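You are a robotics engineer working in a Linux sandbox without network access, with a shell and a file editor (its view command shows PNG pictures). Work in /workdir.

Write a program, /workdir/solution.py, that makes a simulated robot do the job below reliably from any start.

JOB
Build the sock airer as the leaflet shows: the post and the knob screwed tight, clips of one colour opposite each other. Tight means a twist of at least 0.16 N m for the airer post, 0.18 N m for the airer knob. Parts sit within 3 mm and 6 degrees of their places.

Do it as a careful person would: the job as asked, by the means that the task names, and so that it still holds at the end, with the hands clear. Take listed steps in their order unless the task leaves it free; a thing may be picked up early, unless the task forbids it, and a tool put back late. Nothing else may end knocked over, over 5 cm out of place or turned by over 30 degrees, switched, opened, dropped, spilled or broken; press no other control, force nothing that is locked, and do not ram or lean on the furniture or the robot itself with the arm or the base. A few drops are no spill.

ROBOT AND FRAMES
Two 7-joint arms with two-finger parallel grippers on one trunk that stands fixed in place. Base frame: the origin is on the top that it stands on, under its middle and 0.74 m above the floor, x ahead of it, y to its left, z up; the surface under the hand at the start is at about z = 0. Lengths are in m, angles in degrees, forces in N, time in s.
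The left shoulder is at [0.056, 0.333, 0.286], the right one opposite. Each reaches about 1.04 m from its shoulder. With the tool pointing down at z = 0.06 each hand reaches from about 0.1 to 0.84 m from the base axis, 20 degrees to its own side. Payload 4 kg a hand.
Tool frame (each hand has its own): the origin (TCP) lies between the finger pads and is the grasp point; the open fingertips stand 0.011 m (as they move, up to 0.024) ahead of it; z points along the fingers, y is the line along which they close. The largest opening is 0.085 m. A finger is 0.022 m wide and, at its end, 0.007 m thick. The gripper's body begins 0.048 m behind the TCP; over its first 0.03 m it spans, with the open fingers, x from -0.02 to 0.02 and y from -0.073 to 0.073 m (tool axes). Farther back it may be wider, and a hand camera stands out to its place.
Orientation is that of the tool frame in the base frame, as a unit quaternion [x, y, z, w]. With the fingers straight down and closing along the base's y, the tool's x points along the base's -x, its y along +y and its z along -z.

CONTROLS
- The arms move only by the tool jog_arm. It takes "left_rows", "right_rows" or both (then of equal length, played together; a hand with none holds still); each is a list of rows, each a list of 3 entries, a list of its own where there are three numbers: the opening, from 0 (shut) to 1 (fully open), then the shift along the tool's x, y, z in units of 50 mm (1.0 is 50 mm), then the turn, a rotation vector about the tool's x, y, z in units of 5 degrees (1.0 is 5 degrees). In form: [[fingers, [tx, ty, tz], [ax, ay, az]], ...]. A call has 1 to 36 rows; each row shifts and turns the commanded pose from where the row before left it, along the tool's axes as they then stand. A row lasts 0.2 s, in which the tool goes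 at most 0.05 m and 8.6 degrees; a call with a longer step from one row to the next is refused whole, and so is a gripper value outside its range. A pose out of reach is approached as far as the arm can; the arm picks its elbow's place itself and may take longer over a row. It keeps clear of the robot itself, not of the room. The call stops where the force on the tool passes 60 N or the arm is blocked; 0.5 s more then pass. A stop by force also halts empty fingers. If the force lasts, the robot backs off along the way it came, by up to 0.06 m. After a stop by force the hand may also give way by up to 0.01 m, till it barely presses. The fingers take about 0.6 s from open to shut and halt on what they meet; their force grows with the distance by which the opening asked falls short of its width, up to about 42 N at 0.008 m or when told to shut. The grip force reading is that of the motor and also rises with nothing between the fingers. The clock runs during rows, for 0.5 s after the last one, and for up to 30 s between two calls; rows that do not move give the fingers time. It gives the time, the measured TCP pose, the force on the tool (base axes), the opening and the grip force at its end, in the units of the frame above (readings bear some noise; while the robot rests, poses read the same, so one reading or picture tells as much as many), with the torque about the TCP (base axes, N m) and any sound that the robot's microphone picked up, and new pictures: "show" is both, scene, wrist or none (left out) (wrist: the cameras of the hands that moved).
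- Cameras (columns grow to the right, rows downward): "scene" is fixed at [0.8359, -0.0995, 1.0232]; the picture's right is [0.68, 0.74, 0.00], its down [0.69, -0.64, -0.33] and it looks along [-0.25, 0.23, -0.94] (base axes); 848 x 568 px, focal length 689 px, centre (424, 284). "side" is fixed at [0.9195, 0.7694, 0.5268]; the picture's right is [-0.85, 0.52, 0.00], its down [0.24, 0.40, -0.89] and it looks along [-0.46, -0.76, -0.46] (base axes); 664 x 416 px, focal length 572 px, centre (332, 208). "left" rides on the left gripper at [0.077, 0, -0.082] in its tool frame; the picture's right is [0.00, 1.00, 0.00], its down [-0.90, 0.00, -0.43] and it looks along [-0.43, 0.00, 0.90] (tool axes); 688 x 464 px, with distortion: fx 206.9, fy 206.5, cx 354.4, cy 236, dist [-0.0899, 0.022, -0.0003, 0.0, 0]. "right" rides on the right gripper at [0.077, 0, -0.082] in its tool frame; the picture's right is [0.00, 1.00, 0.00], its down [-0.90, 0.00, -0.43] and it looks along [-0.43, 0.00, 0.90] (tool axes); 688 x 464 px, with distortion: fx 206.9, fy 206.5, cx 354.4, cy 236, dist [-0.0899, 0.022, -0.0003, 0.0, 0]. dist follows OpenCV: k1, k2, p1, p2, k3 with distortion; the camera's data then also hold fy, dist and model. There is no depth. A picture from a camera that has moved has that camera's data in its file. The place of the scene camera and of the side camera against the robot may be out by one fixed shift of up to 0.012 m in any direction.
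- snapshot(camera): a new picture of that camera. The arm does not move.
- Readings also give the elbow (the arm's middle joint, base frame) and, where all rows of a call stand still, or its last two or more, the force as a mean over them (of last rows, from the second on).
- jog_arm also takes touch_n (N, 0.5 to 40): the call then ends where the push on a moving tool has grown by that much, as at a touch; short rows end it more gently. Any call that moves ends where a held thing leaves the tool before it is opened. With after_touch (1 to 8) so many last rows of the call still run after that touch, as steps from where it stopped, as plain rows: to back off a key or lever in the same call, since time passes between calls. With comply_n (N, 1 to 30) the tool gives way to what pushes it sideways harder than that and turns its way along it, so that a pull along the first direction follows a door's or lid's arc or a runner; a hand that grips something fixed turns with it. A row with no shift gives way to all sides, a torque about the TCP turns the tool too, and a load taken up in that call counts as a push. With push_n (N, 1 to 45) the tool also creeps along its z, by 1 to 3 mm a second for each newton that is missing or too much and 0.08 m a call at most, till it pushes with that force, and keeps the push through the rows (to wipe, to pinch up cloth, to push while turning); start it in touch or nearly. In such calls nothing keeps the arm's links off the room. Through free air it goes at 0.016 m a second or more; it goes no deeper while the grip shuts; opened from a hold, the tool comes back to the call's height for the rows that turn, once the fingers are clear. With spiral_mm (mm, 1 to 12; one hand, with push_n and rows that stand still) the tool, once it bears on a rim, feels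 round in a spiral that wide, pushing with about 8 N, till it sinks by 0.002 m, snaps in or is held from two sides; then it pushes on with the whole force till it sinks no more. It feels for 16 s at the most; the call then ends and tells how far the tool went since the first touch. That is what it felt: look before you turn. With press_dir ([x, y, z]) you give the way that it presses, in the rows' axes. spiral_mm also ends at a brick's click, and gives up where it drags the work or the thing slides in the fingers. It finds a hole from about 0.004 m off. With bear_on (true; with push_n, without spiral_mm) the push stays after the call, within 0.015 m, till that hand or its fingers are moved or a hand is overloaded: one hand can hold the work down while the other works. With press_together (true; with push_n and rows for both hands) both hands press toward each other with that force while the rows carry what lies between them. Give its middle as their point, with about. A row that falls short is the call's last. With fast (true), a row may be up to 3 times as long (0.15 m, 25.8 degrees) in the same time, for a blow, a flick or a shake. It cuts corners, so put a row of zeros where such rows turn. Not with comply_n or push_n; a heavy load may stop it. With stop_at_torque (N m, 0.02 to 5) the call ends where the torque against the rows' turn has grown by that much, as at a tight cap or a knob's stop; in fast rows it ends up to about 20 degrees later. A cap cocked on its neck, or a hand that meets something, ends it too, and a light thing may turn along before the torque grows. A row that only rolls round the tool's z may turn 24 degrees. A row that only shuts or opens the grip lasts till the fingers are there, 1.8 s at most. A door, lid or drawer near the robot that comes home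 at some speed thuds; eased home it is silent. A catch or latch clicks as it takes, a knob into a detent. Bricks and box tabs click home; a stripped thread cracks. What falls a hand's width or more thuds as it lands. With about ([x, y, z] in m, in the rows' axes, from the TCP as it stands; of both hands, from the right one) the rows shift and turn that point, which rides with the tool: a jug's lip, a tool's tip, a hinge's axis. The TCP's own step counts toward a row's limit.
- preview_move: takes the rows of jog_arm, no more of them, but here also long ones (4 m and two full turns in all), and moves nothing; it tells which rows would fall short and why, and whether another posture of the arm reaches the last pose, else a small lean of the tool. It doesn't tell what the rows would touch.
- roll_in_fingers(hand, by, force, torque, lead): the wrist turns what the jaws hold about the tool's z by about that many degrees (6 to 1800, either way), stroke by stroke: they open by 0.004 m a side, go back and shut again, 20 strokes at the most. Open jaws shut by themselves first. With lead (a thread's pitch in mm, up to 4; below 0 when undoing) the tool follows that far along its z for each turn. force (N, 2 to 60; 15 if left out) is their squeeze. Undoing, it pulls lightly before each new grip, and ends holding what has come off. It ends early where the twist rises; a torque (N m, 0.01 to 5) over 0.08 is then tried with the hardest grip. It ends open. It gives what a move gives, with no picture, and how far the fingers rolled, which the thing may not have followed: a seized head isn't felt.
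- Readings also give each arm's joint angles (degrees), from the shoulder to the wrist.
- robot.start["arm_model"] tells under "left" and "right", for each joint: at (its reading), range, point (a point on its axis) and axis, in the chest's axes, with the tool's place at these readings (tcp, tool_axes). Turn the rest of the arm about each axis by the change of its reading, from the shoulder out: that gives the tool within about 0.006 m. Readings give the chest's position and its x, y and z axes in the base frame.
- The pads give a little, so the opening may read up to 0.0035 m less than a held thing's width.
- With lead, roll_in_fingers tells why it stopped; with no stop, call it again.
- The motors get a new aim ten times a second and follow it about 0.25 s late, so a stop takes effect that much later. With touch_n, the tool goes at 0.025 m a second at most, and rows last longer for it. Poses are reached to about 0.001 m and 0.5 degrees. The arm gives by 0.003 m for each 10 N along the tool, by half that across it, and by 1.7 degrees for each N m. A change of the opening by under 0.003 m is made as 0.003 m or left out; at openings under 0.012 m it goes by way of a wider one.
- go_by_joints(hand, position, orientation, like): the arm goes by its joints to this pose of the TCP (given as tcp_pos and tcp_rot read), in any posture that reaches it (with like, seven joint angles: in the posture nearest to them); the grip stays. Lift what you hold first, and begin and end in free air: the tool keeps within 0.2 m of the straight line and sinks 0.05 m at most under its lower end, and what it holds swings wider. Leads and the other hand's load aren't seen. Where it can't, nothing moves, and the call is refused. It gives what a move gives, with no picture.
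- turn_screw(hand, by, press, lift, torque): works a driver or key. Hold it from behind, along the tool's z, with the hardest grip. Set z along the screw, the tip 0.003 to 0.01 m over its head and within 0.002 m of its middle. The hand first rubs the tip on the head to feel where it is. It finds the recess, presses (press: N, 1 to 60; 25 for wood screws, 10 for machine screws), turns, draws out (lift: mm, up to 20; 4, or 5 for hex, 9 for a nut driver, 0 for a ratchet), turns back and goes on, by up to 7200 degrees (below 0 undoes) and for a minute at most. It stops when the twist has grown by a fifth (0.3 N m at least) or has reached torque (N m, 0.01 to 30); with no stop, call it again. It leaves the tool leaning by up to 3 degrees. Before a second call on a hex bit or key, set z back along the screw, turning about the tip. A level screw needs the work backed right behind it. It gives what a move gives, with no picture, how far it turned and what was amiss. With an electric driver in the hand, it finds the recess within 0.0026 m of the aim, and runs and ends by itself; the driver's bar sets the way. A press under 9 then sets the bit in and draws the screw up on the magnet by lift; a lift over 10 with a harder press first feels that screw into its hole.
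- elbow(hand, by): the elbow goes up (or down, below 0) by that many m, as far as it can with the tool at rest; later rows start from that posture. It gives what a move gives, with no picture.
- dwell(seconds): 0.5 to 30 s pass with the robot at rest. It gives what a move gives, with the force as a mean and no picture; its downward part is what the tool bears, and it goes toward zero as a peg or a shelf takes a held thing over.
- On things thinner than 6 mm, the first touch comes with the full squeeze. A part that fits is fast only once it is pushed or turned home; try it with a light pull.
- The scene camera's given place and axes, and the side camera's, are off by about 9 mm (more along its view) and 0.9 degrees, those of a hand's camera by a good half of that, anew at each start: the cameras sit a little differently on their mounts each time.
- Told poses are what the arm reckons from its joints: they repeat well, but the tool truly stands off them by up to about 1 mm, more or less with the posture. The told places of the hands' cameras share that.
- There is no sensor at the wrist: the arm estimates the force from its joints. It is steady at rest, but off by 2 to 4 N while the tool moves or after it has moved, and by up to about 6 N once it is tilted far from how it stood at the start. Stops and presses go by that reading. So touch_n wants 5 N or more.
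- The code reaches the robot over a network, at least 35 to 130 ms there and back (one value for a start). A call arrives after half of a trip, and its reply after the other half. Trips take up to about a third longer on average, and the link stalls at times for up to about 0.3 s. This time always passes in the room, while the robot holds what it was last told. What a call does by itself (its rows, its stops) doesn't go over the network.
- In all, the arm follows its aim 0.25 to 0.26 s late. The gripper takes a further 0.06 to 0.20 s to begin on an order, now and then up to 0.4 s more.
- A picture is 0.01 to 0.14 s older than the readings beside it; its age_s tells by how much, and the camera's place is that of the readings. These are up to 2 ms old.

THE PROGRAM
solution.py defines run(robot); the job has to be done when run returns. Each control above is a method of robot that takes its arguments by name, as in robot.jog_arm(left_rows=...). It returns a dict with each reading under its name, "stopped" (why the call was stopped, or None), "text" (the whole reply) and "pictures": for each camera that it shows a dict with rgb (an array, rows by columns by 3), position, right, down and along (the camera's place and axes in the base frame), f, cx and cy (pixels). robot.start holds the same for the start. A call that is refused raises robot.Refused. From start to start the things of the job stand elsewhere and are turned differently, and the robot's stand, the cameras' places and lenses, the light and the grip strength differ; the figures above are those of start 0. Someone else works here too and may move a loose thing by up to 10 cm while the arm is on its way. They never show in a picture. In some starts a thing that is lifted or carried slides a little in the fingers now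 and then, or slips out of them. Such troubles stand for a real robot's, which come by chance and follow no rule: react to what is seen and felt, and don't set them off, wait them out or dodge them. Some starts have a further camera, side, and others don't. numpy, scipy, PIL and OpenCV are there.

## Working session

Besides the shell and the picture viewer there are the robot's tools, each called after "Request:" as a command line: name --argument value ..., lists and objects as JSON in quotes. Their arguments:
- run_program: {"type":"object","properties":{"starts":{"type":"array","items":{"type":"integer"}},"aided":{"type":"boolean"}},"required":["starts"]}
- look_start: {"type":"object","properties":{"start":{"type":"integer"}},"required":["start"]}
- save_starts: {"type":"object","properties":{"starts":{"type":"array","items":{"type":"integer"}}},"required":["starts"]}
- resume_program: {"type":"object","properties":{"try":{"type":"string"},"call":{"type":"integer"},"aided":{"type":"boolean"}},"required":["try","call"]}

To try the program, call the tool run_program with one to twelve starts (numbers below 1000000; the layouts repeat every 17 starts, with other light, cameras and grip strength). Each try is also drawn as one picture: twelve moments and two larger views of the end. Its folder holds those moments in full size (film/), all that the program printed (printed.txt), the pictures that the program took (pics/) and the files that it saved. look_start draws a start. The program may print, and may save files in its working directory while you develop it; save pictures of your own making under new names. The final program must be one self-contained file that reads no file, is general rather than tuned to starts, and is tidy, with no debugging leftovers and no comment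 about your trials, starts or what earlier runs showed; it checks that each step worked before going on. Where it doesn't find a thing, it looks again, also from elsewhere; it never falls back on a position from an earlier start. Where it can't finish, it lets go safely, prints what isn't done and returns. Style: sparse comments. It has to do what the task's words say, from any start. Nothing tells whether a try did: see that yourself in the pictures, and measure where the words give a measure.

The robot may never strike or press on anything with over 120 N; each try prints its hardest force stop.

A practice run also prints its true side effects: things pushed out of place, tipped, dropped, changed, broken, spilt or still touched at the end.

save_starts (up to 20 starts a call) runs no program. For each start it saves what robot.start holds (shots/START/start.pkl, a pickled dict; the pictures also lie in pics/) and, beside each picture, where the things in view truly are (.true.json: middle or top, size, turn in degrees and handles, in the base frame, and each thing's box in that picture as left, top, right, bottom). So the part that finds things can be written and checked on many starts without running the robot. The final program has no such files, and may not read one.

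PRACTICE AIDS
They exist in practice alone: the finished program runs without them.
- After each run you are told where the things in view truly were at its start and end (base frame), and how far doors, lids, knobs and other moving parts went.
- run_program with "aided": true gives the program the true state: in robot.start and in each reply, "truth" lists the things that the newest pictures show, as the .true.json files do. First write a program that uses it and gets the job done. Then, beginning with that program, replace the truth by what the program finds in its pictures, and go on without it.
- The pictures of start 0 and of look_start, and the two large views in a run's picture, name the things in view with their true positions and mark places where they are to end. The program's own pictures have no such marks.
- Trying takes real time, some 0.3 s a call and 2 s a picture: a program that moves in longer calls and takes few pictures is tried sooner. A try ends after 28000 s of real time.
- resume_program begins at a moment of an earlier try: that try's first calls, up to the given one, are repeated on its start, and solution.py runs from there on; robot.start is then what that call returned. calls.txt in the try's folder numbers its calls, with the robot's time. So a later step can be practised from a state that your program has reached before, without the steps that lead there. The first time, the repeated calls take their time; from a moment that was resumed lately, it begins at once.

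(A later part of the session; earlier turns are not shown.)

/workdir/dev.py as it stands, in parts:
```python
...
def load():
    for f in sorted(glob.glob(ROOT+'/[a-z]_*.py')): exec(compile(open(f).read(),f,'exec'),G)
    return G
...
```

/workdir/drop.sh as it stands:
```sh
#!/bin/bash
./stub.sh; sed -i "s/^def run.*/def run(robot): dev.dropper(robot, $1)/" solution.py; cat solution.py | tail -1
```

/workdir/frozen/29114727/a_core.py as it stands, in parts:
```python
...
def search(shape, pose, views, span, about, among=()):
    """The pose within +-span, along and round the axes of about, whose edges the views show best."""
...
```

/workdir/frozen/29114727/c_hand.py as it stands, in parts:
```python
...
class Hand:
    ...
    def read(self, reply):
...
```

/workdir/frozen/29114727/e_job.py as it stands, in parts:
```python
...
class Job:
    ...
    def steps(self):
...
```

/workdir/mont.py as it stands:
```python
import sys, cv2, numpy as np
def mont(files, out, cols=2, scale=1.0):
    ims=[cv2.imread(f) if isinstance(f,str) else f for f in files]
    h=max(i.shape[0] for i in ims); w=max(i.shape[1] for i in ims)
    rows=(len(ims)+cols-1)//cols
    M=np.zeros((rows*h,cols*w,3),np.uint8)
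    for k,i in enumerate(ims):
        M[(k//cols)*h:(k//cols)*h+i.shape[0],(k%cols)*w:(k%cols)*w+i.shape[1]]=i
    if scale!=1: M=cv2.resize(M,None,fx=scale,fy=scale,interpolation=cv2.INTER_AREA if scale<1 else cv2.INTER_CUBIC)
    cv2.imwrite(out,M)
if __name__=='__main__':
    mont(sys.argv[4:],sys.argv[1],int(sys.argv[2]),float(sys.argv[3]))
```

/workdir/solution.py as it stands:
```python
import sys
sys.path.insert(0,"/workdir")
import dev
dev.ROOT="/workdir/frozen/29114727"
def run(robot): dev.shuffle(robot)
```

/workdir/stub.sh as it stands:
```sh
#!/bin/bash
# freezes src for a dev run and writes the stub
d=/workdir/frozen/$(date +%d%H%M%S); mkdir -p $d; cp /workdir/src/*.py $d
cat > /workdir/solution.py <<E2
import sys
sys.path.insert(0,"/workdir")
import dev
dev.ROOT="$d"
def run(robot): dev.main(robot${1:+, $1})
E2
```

```bash
cd /workdir; python3 - <<'E'
import glob,re,collections
n=0; C=collections.Counter(); steps=collections.Counter()
for d in sorted(glob.glob('runs/0[3-5]*_start*')):
    r=int(d[5:8])
    if r<31 or r in(42,43,44,45): continue
    try: log=open(d+'/log.txt').read()
    except FileNotFoundError: continue
    n+=1; cur=''
    for l in log.split('\n'):
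        m=re.search(r'STEP \d+ (.*)',l)
        if m: cur=re.sub(r' \d','',m[1]); steps[cur]+=1
        if re.search('(TROUBLE|FAIL).*(has left|left the tool)',l): C[cur]+=1; print(d[5:],cur,l[:18])
print(n,C,{k:v for k,v in steps.items() if 'sett' in k or 'hang' in k})
E
```

```text
032_start30 setting the knob [369 t649 p67] NOT
033_start31 setting the post on the foot [73 t114 p14] NOTE
034_start36 setting the lock disc [330 t580 p65] NOT
035_start34 setting the post on the foot [51 t66 p12] NOTE 
036_start36 setting the post on the foot [52 t68 p12] NOTE 
036_start36 tightening the knob [562 t1001 p102] N
037_start105 setting the post on the foot [52 t70 p12] NOTE 
040_start117 setting the post on the foot [51 t68 p12] NOTE 
040_start123 hanging clip [569 t1051 p107] N
041_start136 setting the post on the foot [64 t100 p14] NOTE
041_start136 setting the post on the foot [111 t166 p23] NOT
041_start138 setting the post on the foot [59 t92 p13] NOTE 
041_start138 setting the post on the foot [96 t140 p20] NOTE
041_start139 setting the post on the foot [59 t78 p13] NOTE 
041_start139 setting the post on the foot [92 t118 p19] NOTE
041_start140 setting the post on the foot [52 t74 p12] NOTE 
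041_start141 setting the post on the foot [55 t85 p12] NOTE 
041_start141 setting the post on the foot [107 t157 p22] NOT
041_start142 setting the post on the foot [63 t94 p14] NOTE 
041_start142 setting the post on the foot [110 t157 p24] NOT
041_start142 setting the post on the foot [224 t302 p52] NOT
041_start143 setting the post on the foot [50 t68 p12] NOTE 
041_start143 setting the post on the foot [89 t118 p19] NOTE
041_start144 setting the post on the foot [69 t102 p15] NOTE
041_start146 setting the post on the foot [64 t98 p14] NOTE 
041_start147 setting the post on the foot [66 t101 p15] NOTE
041_start147 setting the post on the foot [111 t160 p23] NOT
046_start164 setting the post on the foot [51 t75 p12] NOTE 
049_start117 setting the hub [129 t269 p25] NOT
051_start172 setting the hub [294 t541 p51] NOT
051_start176  [55 t78 p13] NOTE 
051_start176  [170 t273 p28] FAI
051_start182  [100 t149 p19] FAI
126 Counter({'setting the post on the foot': 24, '': 3, 'setting the hub': 2, 'setting the knob': 1, 'setting the lock disc': 1, 'tightening the knob': 1, 'hanging clip': 1}) {'setting the post on the foot': 123, 'setting the hub': 105, 'setting arm': 406, 'setting the lock disc': 100, 'setting the knob': 99, 'hanging clip': 310}
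```

```bash
cd /workdir; tail -1 runs/042_start*/solution.py | sort | uniq -c | sort -rn | head -3; ./drop.sh "{'POST':(1,12),'HUB':(1,8),'DISC':(1,8),'KNOB':(1,8)}, 12, attempts=6"
```

```text
def run(robot): dev.dropper(robot, {'POST':(1,12),'HUB':(1,8),'DISC':(1,8),'KNOB':(1,8)}, 12, attempts=6)tail: option used in invalid context -- 1
```

Request:
run_program --starts '[187,188,189,190,191,192,194,195,197,199,212,213]' --aided true

```text
start 187: the program ran to its end; ended at 941 s after 521 calls; force stops 0; side effects: none; picture: runs/052_start187/film.png
truly, at the start (base frame, m): airer foot middle [0.487, 0.071, 0.021], turned 154.0 degrees; airer hub middle [0.474, -0.193, 0.014], turned -112.0 degrees; airer arm middle [0.599, 0.263, 0.07], turned 86.0 degrees; orange sock clip middle [0.607, 0.364, 0.047], turned 86.0 degrees; airer arm middle [0.543, 0.267, 0.07], turned 86.0 degrees; blue sock clip middle [0.495, 0.372, 0.047], turned 86.0 degrees; airer arm middle [0.488, 0.271, 0.07], turned 86.0 degrees; orange sock clip middle [0.551, 0.368, 0.047], turned 86.0 degrees; airer arm middle [0.432, 0.275, 0.07], turned 86.0 degrees; blue sock clip middle [0.439, 0.376, 0.047], turned 86.0 degrees; lock disc middle [0.584, -0.175, 0.009], turned 90.0 degrees; airer post middle [0.521, -0.313, 0.019], turned 11.0 degrees; airer knob middle [0.584, -0.275, 0.023], turned 90.0 degrees; sock airer leaflet middle [0.223, -0.043, 0.133], turned 94.0 degrees; airer arm tray middle [0.518, 0.31, 0.037], turned 86.0 degrees; airer post tray middle [0.524, -0.225, 0.009], turned 90.0 degrees
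truly, at the end (base frame, m): airer foot middle [0.487, 0.071, 0.021], turned 153.0 degrees; airer hub middle [0.488, 0.071, 0.128], turned -152.0 degrees; airer arm middle [0.545, 0.101, 0.134], turned 28.0 degrees; orange sock clip middle [0.607, 0.364, 0.047], turned 86.0 degrees; airer arm middle [0.457, 0.128, 0.134], turned 118.0 degrees; blue sock clip middle [0.495, 0.372, 0.047], turned 86.0 degrees; airer arm middle [0.43, 0.041, 0.134], turned -152.0 degrees; orange sock clip middle [0.551, 0.368, 0.047], turned 86.0 degrees; airer arm middle [0.518, 0.014, 0.134], turned -62.0 degrees; blue sock clip middle [0.439, 0.376, 0.047], turned 86.0 degrees; lock disc middle [0.487, 0.072, 0.153], turned 48.0 degrees; airer post middle [0.487, 0.071, 0.1], turned -66.0 degrees; airer knob middle [0.487, 0.071, 0.177], turned 128.0 degrees; airer arm tray middle [0.519, 0.31, 0.037], turned 86.0 degrees; sock airer leaflet middle [0.215, -0.043, 0.133], turned 95.0 degrees; airer post tray middle [0.524, -0.225, 0.009], turned 90.0 degrees

start 188: the program ran to its end; ended at 1052 s after 677 calls; force stops 0; side effects: none; picture: runs/052_start188/film.png
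truly, at the start (base frame, m): airer foot middle [0.462, -0.037, 0.021], turned -161.0 degrees; airer hub middle [0.466, -0.299, 0.014], turned 88.0 degrees; airer arm middle [0.606, 0.176, 0.07], turned 89.0 degrees; orange sock clip middle [0.607, 0.278, 0.047], turned 89.0 degrees; airer arm middle [0.55, 0.177, 0.07], turned 89.0 degrees; blue sock clip middle [0.495, 0.28, 0.047], turned 89.0 degrees; airer arm middle [0.494, 0.178, 0.07], turned 89.0 degrees; orange sock clip middle [0.551, 0.279, 0.047], turned 89.0 degrees; airer arm middle [0.438, 0.179, 0.07], turned 89.0 degrees; blue sock clip middle [0.439, 0.281, 0.047], turned 89.0 degrees; lock disc middle [0.555, -0.305, 0.009], turned 65.0 degrees; airer post middle [0.476, -0.433, 0.019], turned -20.0 degrees; airer knob middle [0.593, -0.373, 0.019], turned -122.0 degrees; airer arm tray middle [0.522, 0.219, 0.037], turned 89.0 degrees; sock airer leaflet middle [0.214, 0.023, 0.133], turned 95.0 degrees; airer post tray middle [0.524, -0.351, 0.009], turned 88.0 degrees
truly, at the end (base frame, m): airer foot middle [0.463, -0.037, 0.021], turned -163.0 degrees; airer hub middle [0.463, -0.037, 0.128], turned 89.0 degrees; airer arm middle [0.465, 0.028, 0.132], turned 89.0 degrees; orange sock clip middle [0.607, 0.278, 0.047], turned 89.0 degrees; airer arm middle [0.398, -0.036, 0.132], turned 179.0 degrees; blue sock clip middle [0.495, 0.28, 0.047], turned 89.0 degrees; airer arm middle [0.461, -0.101, 0.132], turned -91.0 degrees; orange sock clip middle [0.551, 0.279, 0.047], turned 89.0 degrees; airer arm middle [0.528, -0.039, 0.132], turned -1.0 degrees; blue sock clip middle [0.439, 0.281, 0.047], turned 89.0 degrees; lock disc middle [0.463, -0.037, 0.154], turned 119.0 degrees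; airer post middle [0.463, -0.037, 0.1], turned 95.0 degrees; airer knob middle [0.354, 0.283, 0.015], turned 78.0 degrees; airer post tray middle [0.524, -0.352, 0.009], turned 88.0 degrees; blue pyjama top middle [0.496, 0.729, 0.035], its own corners (two of the hem, then the upper outer ends) [[0.472, 0.789, 0.001], [0.519, 0.738, 0.001], [0.485, 0.623, 0.001], [0.457, 0.704, 0.001]], the middle of its top edge [0.475, 0.713, 0.077], 17% lying open; airer arm tray middle [0.522, 0.219, 0.037], turned 89.0 degrees
[671 t1040 p143] FAIL the fingers find no room beside the part

start 189: the program ran to its end; ended at 972 s after 537 calls; force stops 0; side effects: none; picture: runs/052_start189/film.png
truly, at the start (base frame, m): airer foot middle [0.461, -0.013, 0.021], turned -174.0 degrees; airer hub middle [0.414, -0.225, 0.014], turned 90.0 degrees; airer arm middle [0.562, 0.24, 0.07], turned 91.0 degrees; orange sock clip middle [0.561, 0.341, 0.047], turned 91.0 degrees; airer arm middle [0.506, 0.239, 0.07], turned 91.0 degrees; blue sock clip middle [0.449, 0.34, 0.047], turned 91.0 degrees; airer arm middle [0.45, 0.239, 0.07], turned 91.0 degrees; orange sock clip middle [0.505, 0.341, 0.047], turned 91.0 degrees; airer arm middle [0.394, 0.238, 0.07], turned 91.0 degrees; blue sock clip middle [0.393, 0.34, 0.047], turned 91.0 degrees; lock disc middle [0.534, -0.225, 0.009], turned 90.0 degrees; airer post middle [0.485, -0.285, 0.019], turned 109.0 degrees; airer knob middle [0.534, -0.325, 0.023], turned 90.0 degrees; airer arm tray middle [0.477, 0.28, 0.037], turned 91.0 degrees; airer post tray middle [0.474, -0.275, 0.009], turned 90.0 degrees; sock airer leaflet middle [0.2, 0.005, 0.133], turned 82.0 degrees
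truly, at the end (base frame, m): airer foot middle [0.461, -0.013, 0.021], turned -175.0 degrees; airer hub middle [0.462, -0.013, 0.128], turned -85.0 degrees; airer arm middle [0.456, 0.051, 0.134], turned 95.0 degrees; orange sock clip middle [0.561, 0.341, 0.047], turned 91.0 degrees; airer arm middle [0.397, -0.019, 0.134], turned -175.0 degrees; blue sock clip middle [0.449, 0.34, 0.047], turned 91.0 degrees; airer arm middle [0.466, -0.078, 0.134], turned -86.0 degrees; orange sock clip middle [0.505, 0.341, 0.047], turned 91.0 degrees; airer arm middle [0.526, -0.007, 0.134], turned 5.0 degrees; blue sock clip middle [0.393, 0.34, 0.047], turned 91.0 degrees; lock disc middle [0.461, -0.013, 0.153], turned 114.0 degrees; airer post middle [0.461, -0.013, 0.1], turned -56.0 degrees; airer knob middle [0.461, -0.013, 0.177], turned 152.0 degrees; sock airer leaflet middle [0.2, 0.005, 0.133], turned 82.0 degrees; airer arm tray middle [0.477, 0.281, 0.037], turned 91.0 degrees; airer post tray middle [0.474, -0.275, 0.009], turned 90.0 degrees

start 190: the program ran to its end; ended at 772 s after 474 calls; force stops 0; side effects: none; picture: runs/052_start190/film.png
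truly, at the start (base frame, m): airer foot middle [0.469, -0.014, 0.021], turned -152.0 degrees; airer hub middle [0.467, -0.287, 0.014], turned 117.0 degrees; airer arm middle [0.608, 0.184, 0.07], turned 90.0 degrees; orange sock clip middle [0.608, 0.285, 0.047], turned 90.0 degrees; airer arm middle [0.552, 0.184, 0.07], turned 90.0 degrees; blue sock clip middle [0.496, 0.285, 0.047], turned 90.0 degrees; airer arm middle [0.496, 0.184, 0.07], turned 90.0 degrees; orange sock clip middle [0.552, 0.285, 0.047], turned 90.0 degrees; airer arm middle [0.44, 0.184, 0.07], turned 90.0 degrees; blue sock clip middle [0.44, 0.285, 0.047], turned 90.0 degrees; lock disc middle [0.597, -0.267, 0.009], turned 175.0 degrees; airer post middle [0.481, -0.403, 0.019], turned 156.0 degrees; airer knob middle [0.595, -0.35, 0.019], turned -124.0 degrees; airer arm tray middle [0.524, 0.225, 0.037], turned 90.0 degrees; sock airer leaflet middle [0.216, 0.008, 0.133], turned 83.0 degrees; airer post tray middle [0.526, -0.326, 0.009], turned 83.0 degrees
truly, at the end (base frame, m): airer foot middle [0.468, -0.014, 0.021], turned -155.0 degrees; airer hub middle [0.469, -0.015, 0.128], turned 175.0 degrees; airer arm middle [0.474, 0.049, 0.132], turned 85.0 degrees; orange sock clip middle [0.608, 0.285, 0.047], turned 90.0 degrees; airer arm middle [0.404, -0.009, 0.132], turned 175.0 degrees; blue sock clip middle [0.496, 0.285, 0.047], turned 90.0 degrees; airer arm middle [0.463, -0.079, 0.132], turned -95.0 degrees; orange sock clip middle [0.552, 0.285, 0.047], turned 90.0 degrees; airer arm middle [0.533, -0.02, 0.132], turned -5.0 degrees; blue sock clip middle [0.44, 0.285, 0.047], turned 90.0 degrees; lock disc middle [0.472, -0.136, 0.005], turned -144.0 degrees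; airer post middle [0.468, -0.014, 0.1], turned -71.0 degrees; airer knob middle [0.597, -0.355, 0.019], turned -34.0 degrees; airer post tray middle [0.527, -0.329, 0.009], turned 82.0 degrees; blue pyjama top middle [0.496, 0.729, 0.035], its own corners (two of the hem, then the upper outer ends) [[0.472, 0.789, 0.001], [0.519, 0.738, 0.001], [0.485, 0.623, 0.001], [0.457, 0.704, 0.001]], the middle of its top edge [0.474, 0.713, 0.077], 17% lying open; airer arm tray middle [0.524, 0.225, 0.037], turned 90.0 degrees
[468 t763 p92] FAIL the fingers find no room beside the part

start 191: the program ran to its end; ended at 883 s after 475 calls; force stops 0; side effects: none; picture: runs/052_start191/film.png
truly, at the start (base frame, m): airer foot middle [0.528, 0.013, 0.021], turned 95.0 degrees; airer hub middle [0.489, -0.175, 0.014], turned -7.0 degrees; airer arm middle [0.613, 0.271, 0.07], turned 92.0 degrees; orange sock clip middle [0.609, 0.373, 0.047], turned 92.0 degrees; airer arm middle [0.557, 0.269, 0.07], turned 92.0 degrees; blue sock clip middle [0.498, 0.369, 0.047], turned 92.0 degrees; airer arm middle [0.501, 0.267, 0.07], turned 92.0 degrees; orange sock clip middle [0.554, 0.371, 0.047], turned 92.0 degrees; airer arm middle [0.445, 0.265, 0.07], turned 92.0 degrees; blue sock clip middle [0.442, 0.367, 0.047], turned 92.0 degrees; lock disc middle [0.596, -0.185, 0.009], turned 94.0 degrees; airer post middle [0.541, -0.32, 0.019], turned 7.0 degrees; airer knob middle [0.602, -0.285, 0.023], turned 94.0 degrees; sock airer leaflet middle [0.219, -0.047, 0.133], turned 99.0 degrees; airer arm tray middle [0.528, 0.31, 0.037], turned 92.0 degrees; airer post tray middle [0.539, -0.238, 0.009], turned 94.0 degrees
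truly, at the end (base frame, m): airer foot middle [0.528, 0.013, 0.021], turned 94.0 degrees; airer hub middle [0.527, 0.012, 0.128], turned 10.0 degrees; airer arm middle [0.516, 0.076, 0.134], turned 100.0 degrees; orange sock clip middle [0.609, 0.372, 0.047], turned 92.0 degrees; airer arm middle [0.464, 0.001, 0.134], turned -170.0 degrees; blue sock clip middle [0.497, 0.369, 0.047], turned 92.0 degrees; airer arm middle [0.539, -0.051, 0.134], turned -80.0 degrees; orange sock clip middle [0.553, 0.371, 0.047], turned 92.0 degrees; airer arm middle [0.591, 0.024, 0.134], turned 10.0 degrees; blue sock clip middle [0.442, 0.367, 0.047], turned 92.0 degrees; lock disc middle [0.528, 0.014, 0.153], turned 128.0 degrees; airer post middle [0.528, 0.013, 0.1], turned -125.0 degrees; airer knob middle [0.528, 0.013, 0.177], turned 120.0 degrees; airer arm tray middle [0.528, 0.31, 0.037], turned 92.0 degrees; airer post tray middle [0.54, -0.237, 0.009], turned 95.0 degrees; sock airer leaflet middle [0.219, -0.047, 0.133], turned 99.0 degrees

start 192: the program ran to its end; ended at 214 s after 138 calls; force stops 0; side effects: none; picture: runs/052_start192/film.png
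truly, at the start (base frame, m): airer foot middle [0.516, 0.008, 0.021], turned 156.0 degrees; airer hub middle [0.478, -0.19, 0.014], turned -162.0 degrees; airer arm middle [0.608, 0.284, 0.07], turned 90.0 degrees; orange sock clip middle [0.608, 0.385, 0.047], turned 90.0 degrees; airer arm middle [0.552, 0.284, 0.07], turned 90.0 degrees; blue sock clip middle [0.496, 0.385, 0.047], turned 90.0 degrees; airer arm middle [0.496, 0.284, 0.07], turned 90.0 degrees; orange sock clip middle [0.552, 0.385, 0.047], turned 90.0 degrees; airer arm middle [0.44, 0.284, 0.07], turned 90.0 degrees; blue sock clip middle [0.44, 0.385, 0.047], turned 90.0 degrees; lock disc middle [0.601, -0.202, 0.009], turned 103.0 degrees; airer post middle [0.491, -0.322, 0.019], turned 18.0 degrees; airer knob middle [0.602, -0.272, 0.023], turned 94.0 degrees; airer arm tray middle [0.524, 0.325, 0.037], turned 90.0 degrees; airer post tray middle [0.538, -0.227, 0.009], turned 94.0 degrees; sock airer leaflet middle [0.201, 0.05, 0.133], turned 92.0 degrees
truly, at the end (base frame, m): airer foot middle [0.516, 0.008, 0.021], turned 156.0 degrees; airer hub middle [0.478, -0.19, 0.014], turned -162.0 degrees; airer arm middle [0.608, 0.284, 0.07], turned 90.0 degrees; orange sock clip middle [0.608, 0.385, 0.047], turned 90.0 degrees; airer arm middle [0.552, 0.284, 0.07], turned 90.0 degrees; blue sock clip middle [0.496, 0.385, 0.047], turned 90.0 degrees; airer arm middle [0.496, 0.284, 0.07], turned 90.0 degrees; orange sock clip middle [0.552, 0.385, 0.047], turned 90.0 degrees; airer arm middle [0.44, 0.284, 0.07], turned 90.0 degrees; blue sock clip middle [0.44, 0.385, 0.047], turned 90.0 degrees; lock disc middle [0.601, -0.202, 0.009], turned 103.0 degrees; airer post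 middle [0.545, -0.306, 0.019], turned -53.0 degrees; airer knob middle [0.612, -0.274, 0.023], turned 98.0 degrees; airer arm tray middle [0.524, 0.325, 0.037], turned 90.0 degrees; airer post tray middle [0.538, -0.227, 0.009], turned 94.0 degrees; thread tape reel middle [0.138, -0.507, 0.023], turned 90.0 degrees
[125 t180 p23] FAIL the part is not in the fingers as it should be

start 194: the program ran to its end; ended at 834 s after 504 calls; force stops 0; side effects: none; picture: runs/052_start194/film.png
truly, at the start (base frame, m): airer foot middle [0.488, 0.015, 0.021], turned 64.0 degrees; airer hub middle [0.481, -0.253, 0.014], turned 66.0 degrees; airer arm middle [0.593, 0.223, 0.07], turned 80.0 degrees; orange sock clip middle [0.61, 0.323, 0.047], turned 80.0 degrees; airer arm middle [0.538, 0.233, 0.07], turned 80.0 degrees; blue sock clip middle [0.5, 0.342, 0.047], turned 80.0 degrees; airer arm middle [0.483, 0.242, 0.07], turned 80.0 degrees; orange sock clip middle [0.555, 0.332, 0.047], turned 80.0 degrees; airer arm middle [0.428, 0.251, 0.07], turned 80.0 degrees; blue sock clip middle [0.445, 0.351, 0.047], turned 80.0 degrees; lock disc middle [0.597, -0.243, 0.009], turned 96.0 degrees; airer post middle [0.449, -0.325, 0.076], turned 90.0 degrees; airer knob middle [0.577, -0.301, 0.019], turned 101.0 degrees; airer arm tray middle [0.518, 0.278, 0.037], turned 80.0 degrees; airer post tray middle [0.524, -0.275, 0.009], turned 90.0 degrees; sock airer leaflet middle [0.205, -0.011, 0.133], turned 78.0 degrees
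truly, at the end (base frame, m): airer foot middle [0.487, 0.015, 0.021], turned 61.0 degrees; airer hub middle [0.487, 0.015, 0.128], turned 85.0 degrees; airer arm middle [0.493, 0.079, 0.132], turned 85.0 degrees; orange sock clip middle [0.61, 0.323, 0.047], turned 80.0 degrees; airer arm middle [0.423, 0.021, 0.132], turned 175.0 degrees; blue sock clip middle [0.5, 0.342, 0.047], turned 80.0 degrees; airer arm middle [0.481, -0.049, 0.132], turned -95.0 degrees; orange sock clip middle [0.555, 0.332, 0.047], turned 80.0 degrees; airer arm middle [0.551, 0.009, 0.132], turned -5.0 degrees; blue sock clip middle [0.445, 0.351, 0.047], turned 80.0 degrees; lock disc middle [0.487, 0.015, 0.154], turned 125.0 degrees; airer post middle [0.487, 0.015, 0.1], turned 132.0 degrees; airer knob middle [0.479, -0.04, 0.166], turned -82.0 degrees; airer arm tray middle [0.517, 0.278, 0.037], turned 80.0 degrees; airer post tray middle [0.524, -0.275, 0.009], turned 90.0 degrees; blue pyjama top middle [0.496, 0.779, 0.035], its own corners (two of the hem, then the upper outer ends) [[0.472, 0.839, 0.001], [0.519, 0.788, 0.001], [0.485, 0.673, 0.001], [0.457, 0.754, 0.001]], the middle of its top edge [0.474, 0.763, 0.077], 17% lying open
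[500 t825 p110] FAIL the knob is nowhere to be seen

start 195: the program ran to its end; ended at 1089 s after 601 calls; force stops 0; side effects: none; picture: runs/052_start195/film.png
truly, at the start (base frame, m): airer foot middle [0.477, -0.005, 0.021], turned -97.0 degrees; airer hub middle [0.466, -0.261, 0.014], turned 94.0 degrees; airer arm middle [0.59, 0.219, 0.07], turned 80.0 degrees; orange sock clip middle [0.607, 0.319, 0.047], turned 80.0 degrees; airer arm middle [0.534, 0.229, 0.07], turned 80.0 degrees; blue sock clip middle [0.497, 0.338, 0.047], turned 80.0 degrees; airer arm middle [0.479, 0.239, 0.07], turned 80.0 degrees; orange sock clip middle [0.552, 0.329, 0.047], turned 80.0 degrees; airer arm middle [0.424, 0.248, 0.07], turned 80.0 degrees; blue sock clip middle [0.442, 0.348, 0.047], turned 80.0 degrees; lock disc middle [0.557, -0.243, 0.009], turned 116.0 degrees; airer post middle [0.504, -0.354, 0.019], turned 61.0 degrees; airer knob middle [0.609, -0.305, 0.019], turned 38.0 degrees; airer arm tray middle [0.514, 0.274, 0.037], turned 80.0 degrees; sock airer leaflet middle [0.214, -0.05, 0.133], turned 99.0 degrees; airer post tray middle [0.529, -0.306, 0.009], turned 94.0 degrees
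truly, at the end (base frame, m): airer foot middle [0.477, -0.005, 0.021], turned -97.0 degrees; airer hub middle [0.477, -0.005, 0.128], turned 96.0 degrees; airer arm middle [0.471, 0.06, 0.134], turned 96.0 degrees; orange sock clip middle [0.608, 0.319, 0.047], turned 80.0 degrees; airer arm middle [0.413, -0.011, 0.134], turned -174.0 degrees; blue sock clip middle [0.497, 0.338, 0.047], turned 80.0 degrees; airer arm middle [0.483, -0.069, 0.134], turned -84.0 degrees; orange sock clip middle [0.553, 0.329, 0.047], turned 80.0 degrees; airer arm middle [0.541, 0.002, 0.134], turned 6.0 degrees; blue sock clip middle [0.442, 0.348, 0.047], turned 80.0 degrees; lock disc middle [0.477, -0.004, 0.153], turned 151.0 degrees; airer post middle [0.477, -0.005, 0.1], turned -84.0 degrees; airer knob middle [0.477, -0.005, 0.177], turned -34.0 degrees; sock airer leaflet middle [0.214, -0.05, 0.133], turned 99.0 degrees; airer arm tray middle [0.515, 0.274, 0.037], turned 80.0 degrees; airer post tray middle [0.529, -0.306, 0.009], turned 94.0 degrees

start 197: the program ran to its end; ended at 929 s after 491 calls; force stops 0; side effects: none; picture: runs/052_start197/film.png
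truly, at the start (base frame, m): airer foot middle [0.508, 0.032, 0.021], turned -63.0 degrees; airer hub middle [0.476, -0.198, 0.014], turned -166.0 degrees; airer arm middle [0.619, 0.283, 0.07], turned 96.0 degrees; orange sock clip middle [0.608, 0.384, 0.047], turned 96.0 degrees; airer arm middle [0.563, 0.278, 0.07], turned 96.0 degrees; blue sock clip middle [0.497, 0.372, 0.047], turned 96.0 degrees; airer arm middle [0.507, 0.272, 0.07], turned 96.0 degrees; orange sock clip middle [0.552, 0.378, 0.047], turned 96.0 degrees; airer arm middle [0.452, 0.266, 0.07], turned 96.0 degrees; blue sock clip middle [0.441, 0.366, 0.047], turned 96.0 degrees; lock disc middle [0.598, -0.179, 0.009], turned 93.0 degrees; airer post middle [0.494, -0.264, 0.019], turned 93.0 degrees; airer knob middle [0.604, -0.279, 0.023], turned 93.0 degrees; sock airer leaflet middle [0.238, -0.064, 0.133], turned 91.0 degrees; airer arm tray middle [0.531, 0.316, 0.037], turned 96.0 degrees; airer post tray middle [0.541, -0.232, 0.009], turned 93.0 degrees
truly, at the end (base frame, m): airer foot middle [0.508, 0.031, 0.021], turned -63.0 degrees; airer hub middle [0.508, 0.031, 0.128], turned -179.0 degrees; airer arm middle [0.508, 0.096, 0.134], turned 91.0 degrees; orange sock clip middle [0.608, 0.384, 0.047], turned 96.0 degrees; airer arm middle [0.443, 0.031, 0.134], turned -179.0 degrees; blue sock clip middle [0.497, 0.372, 0.047], turned 96.0 degrees; airer arm middle [0.509, -0.034, 0.134], turned -89.0 degrees; orange sock clip middle [0.552, 0.378, 0.047], turned 96.0 degrees; airer arm middle [0.573, 0.032, 0.134], turned 1.0 degrees; blue sock clip middle [0.441, 0.366, 0.047], turned 96.0 degrees; lock disc middle [0.508, 0.032, 0.153], turned 106.0 degrees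; airer post middle [0.508, 0.031, 0.1], turned -36.0 degrees; airer knob middle [0.508, 0.031, 0.177], turned 164.0 degrees; airer arm tray middle [0.531, 0.316, 0.037], turned 96.0 degrees; sock airer leaflet middle [0.224, -0.064, 0.133], turned 88.0 degrees; airer post tray middle [0.541, -0.231, 0.009], turned 93.0 degrees

start 199: the program ran to its end; ended at 881 s after 536 calls; force stops 0; side effects: none; picture: runs/052_start199/film.png
truly, at the start (base frame, m): airer foot middle [0.482, 0.066, 0.021], turned -65.0 degrees; airer hub middle [0.481, -0.137, 0.014], turned 91.0 degrees; airer arm middle [0.606, 0.31, 0.07], turned 90.0 degrees; orange sock clip middle [0.606, 0.411, 0.047], turned 90.0 degrees; airer arm middle [0.55, 0.31, 0.07], turned 90.0 degrees; blue sock clip middle [0.494, 0.411, 0.047], turned 90.0 degrees; airer arm middle [0.494, 0.31, 0.07], turned 90.0 degrees; orange sock clip middle [0.55, 0.411, 0.047], turned 90.0 degrees; airer arm middle [0.438, 0.31, 0.07], turned 90.0 degrees; blue sock clip middle [0.438, 0.411, 0.047], turned 90.0 degrees; lock disc middle [0.575, -0.134, 0.009], turned 56.0 degrees; airer post middle [0.512, -0.243, 0.019], turned 11.0 degrees; airer knob middle [0.6, -0.211, 0.019], turned 34.0 degrees; airer arm tray middle [0.522, 0.351, 0.037], turned 90.0 degrees; sock airer leaflet middle [0.222, -0.007, 0.133], turned 73.0 degrees; airer post tray middle [0.542, -0.186, 0.009], turned 91.0 degrees
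truly, at the end (base frame, m): airer foot middle [0.482, 0.066, 0.021], turned -69.0 degrees; airer hub middle [0.481, 0.066, 0.128], turned 99.0 degrees; airer arm middle [0.471, 0.129, 0.132], turned 99.0 degrees; orange sock clip middle [0.606, 0.411, 0.047], turned 90.0 degrees; airer arm middle [0.417, 0.056, 0.132], turned -171.0 degrees; blue sock clip middle [0.494, 0.411, 0.047], turned 90.0 degrees; airer arm middle [0.491, 0.002, 0.132], turned -81.0 degrees; orange sock clip middle [0.55, 0.411, 0.047], turned 90.0 degrees; airer arm middle [0.545, 0.075, 0.132], turned 9.0 degrees; blue sock clip middle [0.438, 0.411, 0.047], turned 90.0 degrees; lock disc middle [0.422, -0.005, 0.005], turned -149.0 degrees; airer post middle [0.482, 0.066, 0.1], turned -101.0 degrees; airer knob middle [0.604, -0.212, 0.019], turned -61.0 degrees; airer arm tray middle [0.522, 0.351, 0.037], turned 90.0 degrees; thread tape reel middle [0.138, -0.457, 0.023], turned 90.0 degrees; thread tape reel middle [0.14, -0.46, 0.008], turned 90.0 degrees
[530 t870 p105] FAIL the fingers find no room beside the part

start 212: the program ran to its end; ended at 876 s after 483 calls; force stops 0; side effects: none; picture: runs/052_start212/film.png
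truly, at the start (base frame, m): airer foot middle [0.477, -0.005, 0.021], turned -97.0 degrees; airer hub middle [0.466, -0.261, 0.014], turned 94.0 degrees; airer arm middle [0.59, 0.219, 0.07], turned 80.0 degrees; orange sock clip middle [0.607, 0.319, 0.047], turned 80.0 degrees; airer arm middle [0.534, 0.229, 0.07], turned 80.0 degrees; blue sock clip middle [0.497, 0.338, 0.047], turned 80.0 degrees; airer arm middle [0.479, 0.239, 0.07], turned 80.0 degrees; orange sock clip middle [0.552, 0.329, 0.047], turned 80.0 degrees; airer arm middle [0.424, 0.248, 0.07], turned 80.0 degrees; blue sock clip middle [0.442, 0.348, 0.047], turned 80.0 degrees; lock disc middle [0.557, -0.243, 0.009], turned 116.0 degrees; airer post middle [0.504, -0.354, 0.019], turned 61.0 degrees; airer knob middle [0.609, -0.305, 0.019], turned 38.0 degrees; airer arm tray middle [0.514, 0.274, 0.037], turned 80.0 degrees; sock airer leaflet middle [0.214, -0.05, 0.133], turned 99.0 degrees; airer post tray middle [0.529, -0.306, 0.009], turned 94.0 degrees
truly, at the end (base frame, m): airer foot middle [0.477, -0.005, 0.021], turned -97.0 degrees; airer hub middle [0.477, -0.005, 0.128], turned 91.0 degrees; airer arm middle [0.477, 0.06, 0.134], turned 90.0 degrees; orange sock clip middle [0.607, 0.319, 0.047], turned 80.0 degrees; airer arm middle [0.412, -0.005, 0.134], turned 179.0 degrees; blue sock clip middle [0.497, 0.338, 0.047], turned 80.0 degrees; airer arm middle [0.479, -0.07, 0.134], turned -89.0 degrees; orange sock clip middle [0.552, 0.329, 0.047], turned 80.0 degrees; airer arm middle [0.542, -0.004, 0.134], turned 1.0 degrees; blue sock clip middle [0.442, 0.348, 0.047], turned 80.0 degrees; lock disc middle [0.477, -0.005, 0.153], turned 142.0 degrees; airer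 post middle [0.477, -0.005, 0.1], turned -13.0 degrees; airer knob middle [0.477, -0.005, 0.177], turned -72.0 degrees; sock airer leaflet middle [0.209, -0.043, 0.133], turned 98.0 degrees; airer arm tray middle [0.514, 0.274, 0.037], turned 80.0 degrees; airer post tray middle [0.529, -0.306, 0.009], turned 94.0 degrees

start 213: the program ran to its end; ended at 1196 s after 697 calls; force stops 0; side effects: none; picture: runs/052_start213/film.png
truly, at the start (base frame, m): airer foot middle [0.497, -0.007, 0.021], turned -103.0 degrees; airer hub middle [0.491, -0.275, 0.014], turned -162.0 degrees; airer arm middle [0.614, 0.187, 0.07], turned 87.0 degrees; orange sock clip middle [0.619, 0.288, 0.047], turned 87.0 degrees; airer arm middle [0.558, 0.19, 0.07], turned 87.0 degrees; blue sock clip middle [0.507, 0.294, 0.047], turned 87.0 degrees; airer arm middle [0.502, 0.193, 0.07], turned 87.0 degrees; orange sock clip middle [0.563, 0.291, 0.047], turned 87.0 degrees; airer arm middle [0.446, 0.196, 0.07], turned 87.0 degrees; blue sock clip middle [0.452, 0.297, 0.047], turned 87.0 degrees; lock disc middle [0.599, -0.288, 0.009], turned -104.0 degrees; airer post middle [0.501, -0.341, 0.019], turned -18.0 degrees; airer knob middle [0.584, -0.375, 0.023], turned 90.0 degrees; sock airer leaflet middle [0.266, -0.136, 0.133], turned 90.0 degrees; airer arm tray middle [0.532, 0.233, 0.037], turned 87.0 degrees; airer post tray middle [0.524, -0.325, 0.009], turned 90.0 degrees
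truly, at the end (base frame, m): airer foot middle [0.496, -0.008, 0.021], turned -103.0 degrees; airer hub middle [0.497, -0.008, 0.128], turned -174.0 degrees; airer arm middle [0.49, 0.057, 0.134], turned 96.0 degrees; orange sock clip middle [0.62, 0.289, 0.047], turned 87.0 degrees; airer arm middle [0.432, -0.014, 0.134], turned -174.0 degrees; blue sock clip middle [0.508, 0.295, 0.047], turned 87.0 degrees; airer arm middle [0.503, -0.072, 0.134], turned -84.0 degrees; orange sock clip middle [0.564, 0.292, 0.047], turned 87.0 degrees; airer arm middle [0.561, -0.001, 0.134], turned 6.0 degrees; blue sock clip middle [0.452, 0.298, 0.047], turned 87.0 degrees; lock disc middle [0.497, -0.008, 0.153], turned -32.0 degrees; airer post middle [0.496, -0.008, 0.1], turned -48.0 degrees; airer knob middle [0.496, -0.008, 0.177], turned 78.0 degrees; airer arm tray middle [0.532, 0.233, 0.037], turned 87.0 degrees; sock airer leaflet middle [0.231, -0.134, 0.133], turned 87.0 degrees; blue pyjama top middle [0.496, 0.729, 0.035], its own corners (two of the hem, then the upper outer ends) [[0.472, 0.789, 0.001], [0.519, 0.738, 0.001], [0.485, 0.623, 0.001], [0.457, 0.704, 0.001]], the middle of its top edge [0.475, 0.713, 0.077], 17% lying open
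```

```bash
cd /workdir; cp solution_050.py solution.py; for d in runs/052_start*; do echo "${d:9} $(grep -E 'STEP|DROP|TROUBLE|FAIL' $d/log.txt | sed -E 's/^\[[^]]*\] //; s/NOTE //; s/STEP ([0-9]+).*/<\1>/; s/TROUBLE //; s/the part has left the right hand/left/' | cut -c1-46 | tr '\n' ';' | sed -E 's/(<[0-9]+>;)+(<[0-9]+>;)/\2/g')"; done
```

```text
start187 <1>;DROP [ 546. -308.  201.];left;<4>;DROP [487.  73. 217.];left;a part is not where it was;<10>;DROP [488.  73. 167.];<11>;DROP [488.  73. 185.];<12>;
start188 <1>;left;DROP [461. -36. 150.];left;<4>;DROP [464. -37. 190.];left;<10>;DROP [463. -36. 216.];left;<11>;DROP [467. -50. 205.];left;the knob is nowhere to be seen;the knob is nowhere to be seen;a part is not where it was;the knob is nowhere to be seen;the fingers find no room beside the part;FAIL the fingers find no room beside the part;
start189 <1>;DROP [465. -24. 142.];left;<3>;the part does not get tight;<4>;DROP [385. -16. 217.];left;<10>;DROP [ 534. -224.   50.];left;<11>;DROP [462. -14. 215.];left;<12>;
start190 <1>;DROP [ 461. -394.   58.];left;<4>;DROP [468. -14. 198.];left;<10>;DROP [ 482. -139.  219.];left;the fingers find no room beside the part;the fingers find no room beside the part;the fingers find no room beside the part;the fingers find no room beside the part;the fingers find no room beside the part;FAIL the fingers find no room beside the part;
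start191 <1>;DROP [532.  -1. 190.];left;<4>;DROP [528.  12. 197.];left;<10>;DROP [529.  14. 174.];<11>;DROP [527.  13. 201.];the part does not go in;<12>;
start192 <1>;a part is not where it was;DROP [515. -30. 157.];the part is not in the fingers as it should be;the part is not in the fingers as it should be;the part is not in the fingers as it should be;the part is not in the fingers as it should be;the part is not in the fingers as it should be;FAIL the part is not in the fingers as it shou;
start194 <4>;DROP [487.  17. 202.];left;<10>;DROP [487.  16. 208.];left;<11>;DROP [492.   3. 211.];left;the knob is nowhere to be seen;the knob is nowhere to be seen;the knob is nowhere to be seen;the knob is nowhere to be seen;the knob is nowhere to be seen;FAIL the knob is nowhere to be seen;
start195 <1>;left;DROP [450.  71.  59.];left;a part is not where it was;<4>;DROP [479.  -3. 151.];<10>;a part is not where it was;DROP [476.  -4. 198.];left;<11>;DROP [ 610. -307.   58.];left;<12>;
start197 <1>;DROP [513.  20. 132.];<4>;DROP [509.  33. 196.];left;<10>;DROP [508.  32. 203.];left;<11>;DROP [507.  33. 221.];left;the fingers find no room beside the part;<12>;
start199 <1>;DROP [ 505. -245.   59.];left;left;<4>;DROP [445. -45. 217.];left;<10>;DROP [482.  65. 215.];left;the fingers find no room beside the part;the fingers find no room beside the part;the fingers find no room beside the part;the fingers find no room beside the part;the fingers find no room beside the part;FAIL the fingers find no room beside the part;
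start212 <1>;DROP [ 612. -129.  189.];left;<4>;DROP [477.  -5. 199.];left;<10>;DROP [477.  -7. 216.];left;<11>;DROP [482. -20. 197.];left;<12>;
start213 <1>;DROP [501. -20. 141.];left;the post is nowhere to be seen;<4>;DROP [ 491. -275.   50.];left;<10>;DROP [ 524. -179.  217.];left;<11>;DROP [498.  -8. 223.];left;a part is not where it was;a part is not where it was;a part is not where it was;a part is not where it was;<12>;
```

```bash
cd /workdir; cat > t_leaf.py <<'E'
import sys,pickle,glob,re,numpy as np
for d in sorted(sum([glob.glob(f'runs/{a}_start*') for a in sys.argv[1:]],[])):
    log=open(d+'/log.txt').read()
    st=[(int(m[1]),m[2]) for m in re.finditer(r' p(\d+)\] STEP (\d+)',log)]
    last=None; out=[]
    for f in sorted(glob.glob(d+'/v*.pkl')):
        n=int(f[-7:-4]); t=[x for x in pickle.load(open(f,'rb'))['truth'] or [] if 'leaflet' in x['name'] and 'centre' in x]
        if not t: continue
        c=np.array(t[0]['centre'])*1000
        if last is not None and np.linalg.norm(c-last[0])>2.5: out.append(f"p{last[1]}-{n} step {[s for p,s in st if p<n][-1]} {(c-last[0]).round()}")
        last=(c,n)
    if out: print(d[5:],out)
print(t[0] if t else '')
E
python3 t_leaf.py 040 046 049 051 052
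```

```text
052_start187 ['p38-39 step 4 [-6.  0.  0.]']
052_start197 ['p76-77 step 11 [-8.  1.  0.]', 'p82-84 step 11 [-4.  0.  0.]']
052_start212 ['p17-20 step 1 [-5.  7.  0.]']
052_start213 ['p112-113 step 11 [-15.  -1.   0.]', 'p125-126 step 11 [-5.  3.  0.]', 'p130-131 step 11 [-10.   0.   0.]']
{'name': 'sock airer leaflet', 'centre': [0.231, -0.134, 0.133], 'size': [0.42, 0.193, 0.265], 'yaw': 87.0, 'tilt': 0, 'foot_top_z': [0.0, 0.265]}
```

```bash
cd /workdir; for s in "187 37 39" "197 75 77" "212 16 20" "213 111 113"; do set -- $s; echo == $1; awk -v a=$2 -v b=$3 '{match($3,/[0-9]+/); p=substr($3,RSTART,RLENGTH)+0; if(p>=a&&p<b)print}' runs/052_start$1/log.txt | grep -v ' fit ' | cut -c1-140 | tail -11; done
```

```text
== 187
[195 t374 p37]     jog_arm r 8  [468.4  -3.4 235.4] F [-0.5, -2.6, 2.0] Tz -0.02 w 12.00 q [ 50  33  20  76 -11  73 -92] 
[198 t378 p38]     jog_arm r 8  [261.8  54.8 235.7] F [-0.7, -1.1, 1.8] Tz -0.07 w 12.00 q [ 66  21   5  95  -2  65 -72] 
[199 t379 p38]     jog_arm r 4  [264.8  55.5 123. ] F [2.7, -0.8, 5.5] Tz 0.08 w 11.50 q [ 66  30   6 104  -4  46 -70] 
== 197
[403 t696 p75]     jog_arm r 6  [ 324.7 -221.4  235.5] F [1.5, -1.1, 0.8] Tz 0.20 w 12.00 q [ 21   2  -1 119   0  59  -7] 
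[404 t698 p75]     jog_arm r 6  [ 324.5 -221.7   73.2] F [2.5, -2.2, 0.9] Tz 0.15 w 11.60 q [ 21  23  -1 134   1  23  -8] 
[407 t700 p76]     jog_arm r 2  [ 324.4 -221.6   73.3] F [1.2, -2.2, 0.8] Tz 0.16 w 41.60 q [ 21  23  -1 134   1  23  -8] 
[408 t701 p76]     jog_arm r 2  [ 324.6 -221.2  100.3] F [1.8, -1.0, -0.9] Tz 0.00 w 41.60 q [ 21  18  -1 132   0  29  -7] 
[409 t707 p76]     jog_arm r 24  [ 369.  -207.7   99.8] F [0.1, -1.1, -0.1] Tz 0.32 w 41.60 q [  48   19   33  140  -53   15 -125] 
[410 t708 p76]     jog_arm r 3  [ 368.5 -208.4   56.5] F [-0.1, -2.0, 0.2] Tz 0.27 w 41.60 q [   9   28  -16  141  -71   -8 -108] 
== 212
[86 t124 p17]     jog_arm r 3  [628.3 -55.5  55.5] F [0.6, 1.4, -0.7] Tz -0.06 w 36.70 q [33 71 16 33 -6 91 32] 
[89 t130 p18]     jog_arm r 15 {'touch_n': 7} [659.7 -40.6  34.2] F [1.7, 1.5, -0.5] Tz 0.06 w 36.70 q [ 29  85  15   1  -8 106  30] 
[90 t131 p18]     jog_arm r 2  [660.5 -40.8  34.1] F [0.9, 1.7, 0.7] Tz 0.09 w 29.20 q [ 29  86  16   1  -8 106  29] 
[91 t133 p18]     jog_arm r 5  [633.3 -53.2  52. ] F [-0.2, -0.1, -1.3] Tz -0.15 w 29.20 q [33 72 15 30 -7 92 32] 
[92 t135 p18]     jog_arm r 5  [633.2 -53.1  60.3] F [0.2, 0.8, -2.2] Tz -0.11 w 29.20 q [33 71 15 32 -6 91 32] 
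[93 t136 p18]     jog_arm r 5  [606.9 -65.7 200.4] F [0.3, 1.1, -0.2] Tz 0.11 w 29.20 q [ 33  59  15  32  -4 102  33] 
[94 t141 p18]     jog_arm r 18  [ 614.  -133.9  202.2] F [-0.2, -1.0, -2.1] Tz -0.23 w 29.20 q [-17  70 -28  52 -39  93 119] 
[95 t142 p18]     elbow r 0 {'by': 0.1} [ 613.9 -134.   202.1] F [-1.1, -0.9, 0.1] Tz -0.22 w 29.20 q [-11  68  -9  52 -54 100 125] 
[96 t143 p18]     jog_arm r 2  [ 613.8 -135.5  191.1] F [-1.8, -2.0, -2.5] Tz -0.33 w 29.20 q [-11  69 -10  52 -54 100 126] 
[99 t146 p19]     jog_arm r 6  [ 453.8 -192.7  190.8] F [-0.8, -1.3, -1.9] Tz -0.18 w 29.20 q [-21  53  -8  93 -48  90 149] 
[100 t148 p19]     jog_arm r 2  [ 454.  -192.5  183. ] F [-0.8, -0.3, 0.4] Tz -0.16 w 29.20 q [-21  54  -8  93 -47  89 150] 
== 213
[552 t915 p111] NOTE sits 1.55 1.11 0.00
[553 t918 p111]     jog_arm r 7  [ 472.  -283.9  262.6] F [-0.2, 0.0, -1.5] Tz 0.07 w 11.90 q [12 17  8 95 -3 68  3] 
[554 t919 p111]     jog_arm r 2  [ 471.9 -283.7  233.8] F [0.4, -0.3, 0.2] Tz 0.07 w 11.90 q [11 18  7 98 -3 63  4] 
[557 t922 p112]     jog_arm r 5  [ 331.7 -225.2  234.7] F [0.6, -0.6, -1.4] Tz -0.06 w 11.90 q [ 19   3  -2 118   0  59  10] 
[558 t924 p112]     jog_arm r 6  [ 331.4 -225.2   78. ] F [-0.3, -1.3, 0.4] Tz 0.09 w 11.90 q [ 19  23  -2 133   1  24   8] 
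```

```bash
cd /workdir; grep -E 'DROP|TROUBLE|FAIL' runs/052_start192/log.txt | cut -c1-90 | head -4; grep -E 'no room' runs/052_start190/log.txt runs/052_start199/log.txt | cut -c1-60 | sed -n '1p;7p'; python3 - <<'E'
import pickle,cv2,numpy as np,re
from mont import mont
def im(d,n):
    v=pickle.load(open(f'runs/052_start{d}/v{n:03d}.pkl','rb')); i=cv2.imdecode(v['jpg'],1)[:,:,:][30:420,110:600].copy(); cv2.putText(i,f'{d} p{n}',(5,20),0,.7,(0,0,255),2); return i
def at(d,pat): return int(re.search(r' p(\d+)\] NOTE TROUBLE '+pat,open(f'runs/052_start{d}/log.txt').read())[1])
mont([im(192,at(192,'the part is not in')),im(190,at(190,'the fingers find')),im(199,at(199,'the fingers find'))],'view/a.png',3,1)
E
```

```text
[48 t69 p12] NOTE TROUBLE a part is not where it was
[85 t133 p18] NOTE DROP [515. -30. 157.]
[89 t137 p19] NOTE TROUBLE the part is not in the fingers as it should be
[98 t148 p20] NOTE TROUBLE the part is not in the fingers as it should be
runs/052_start190/log.txt:[396 t679 p76] NOTE TROUBLE the fi
runs/052_start199/log.txt:[458 t783 p89] NOTE TROUBLE the fi
```

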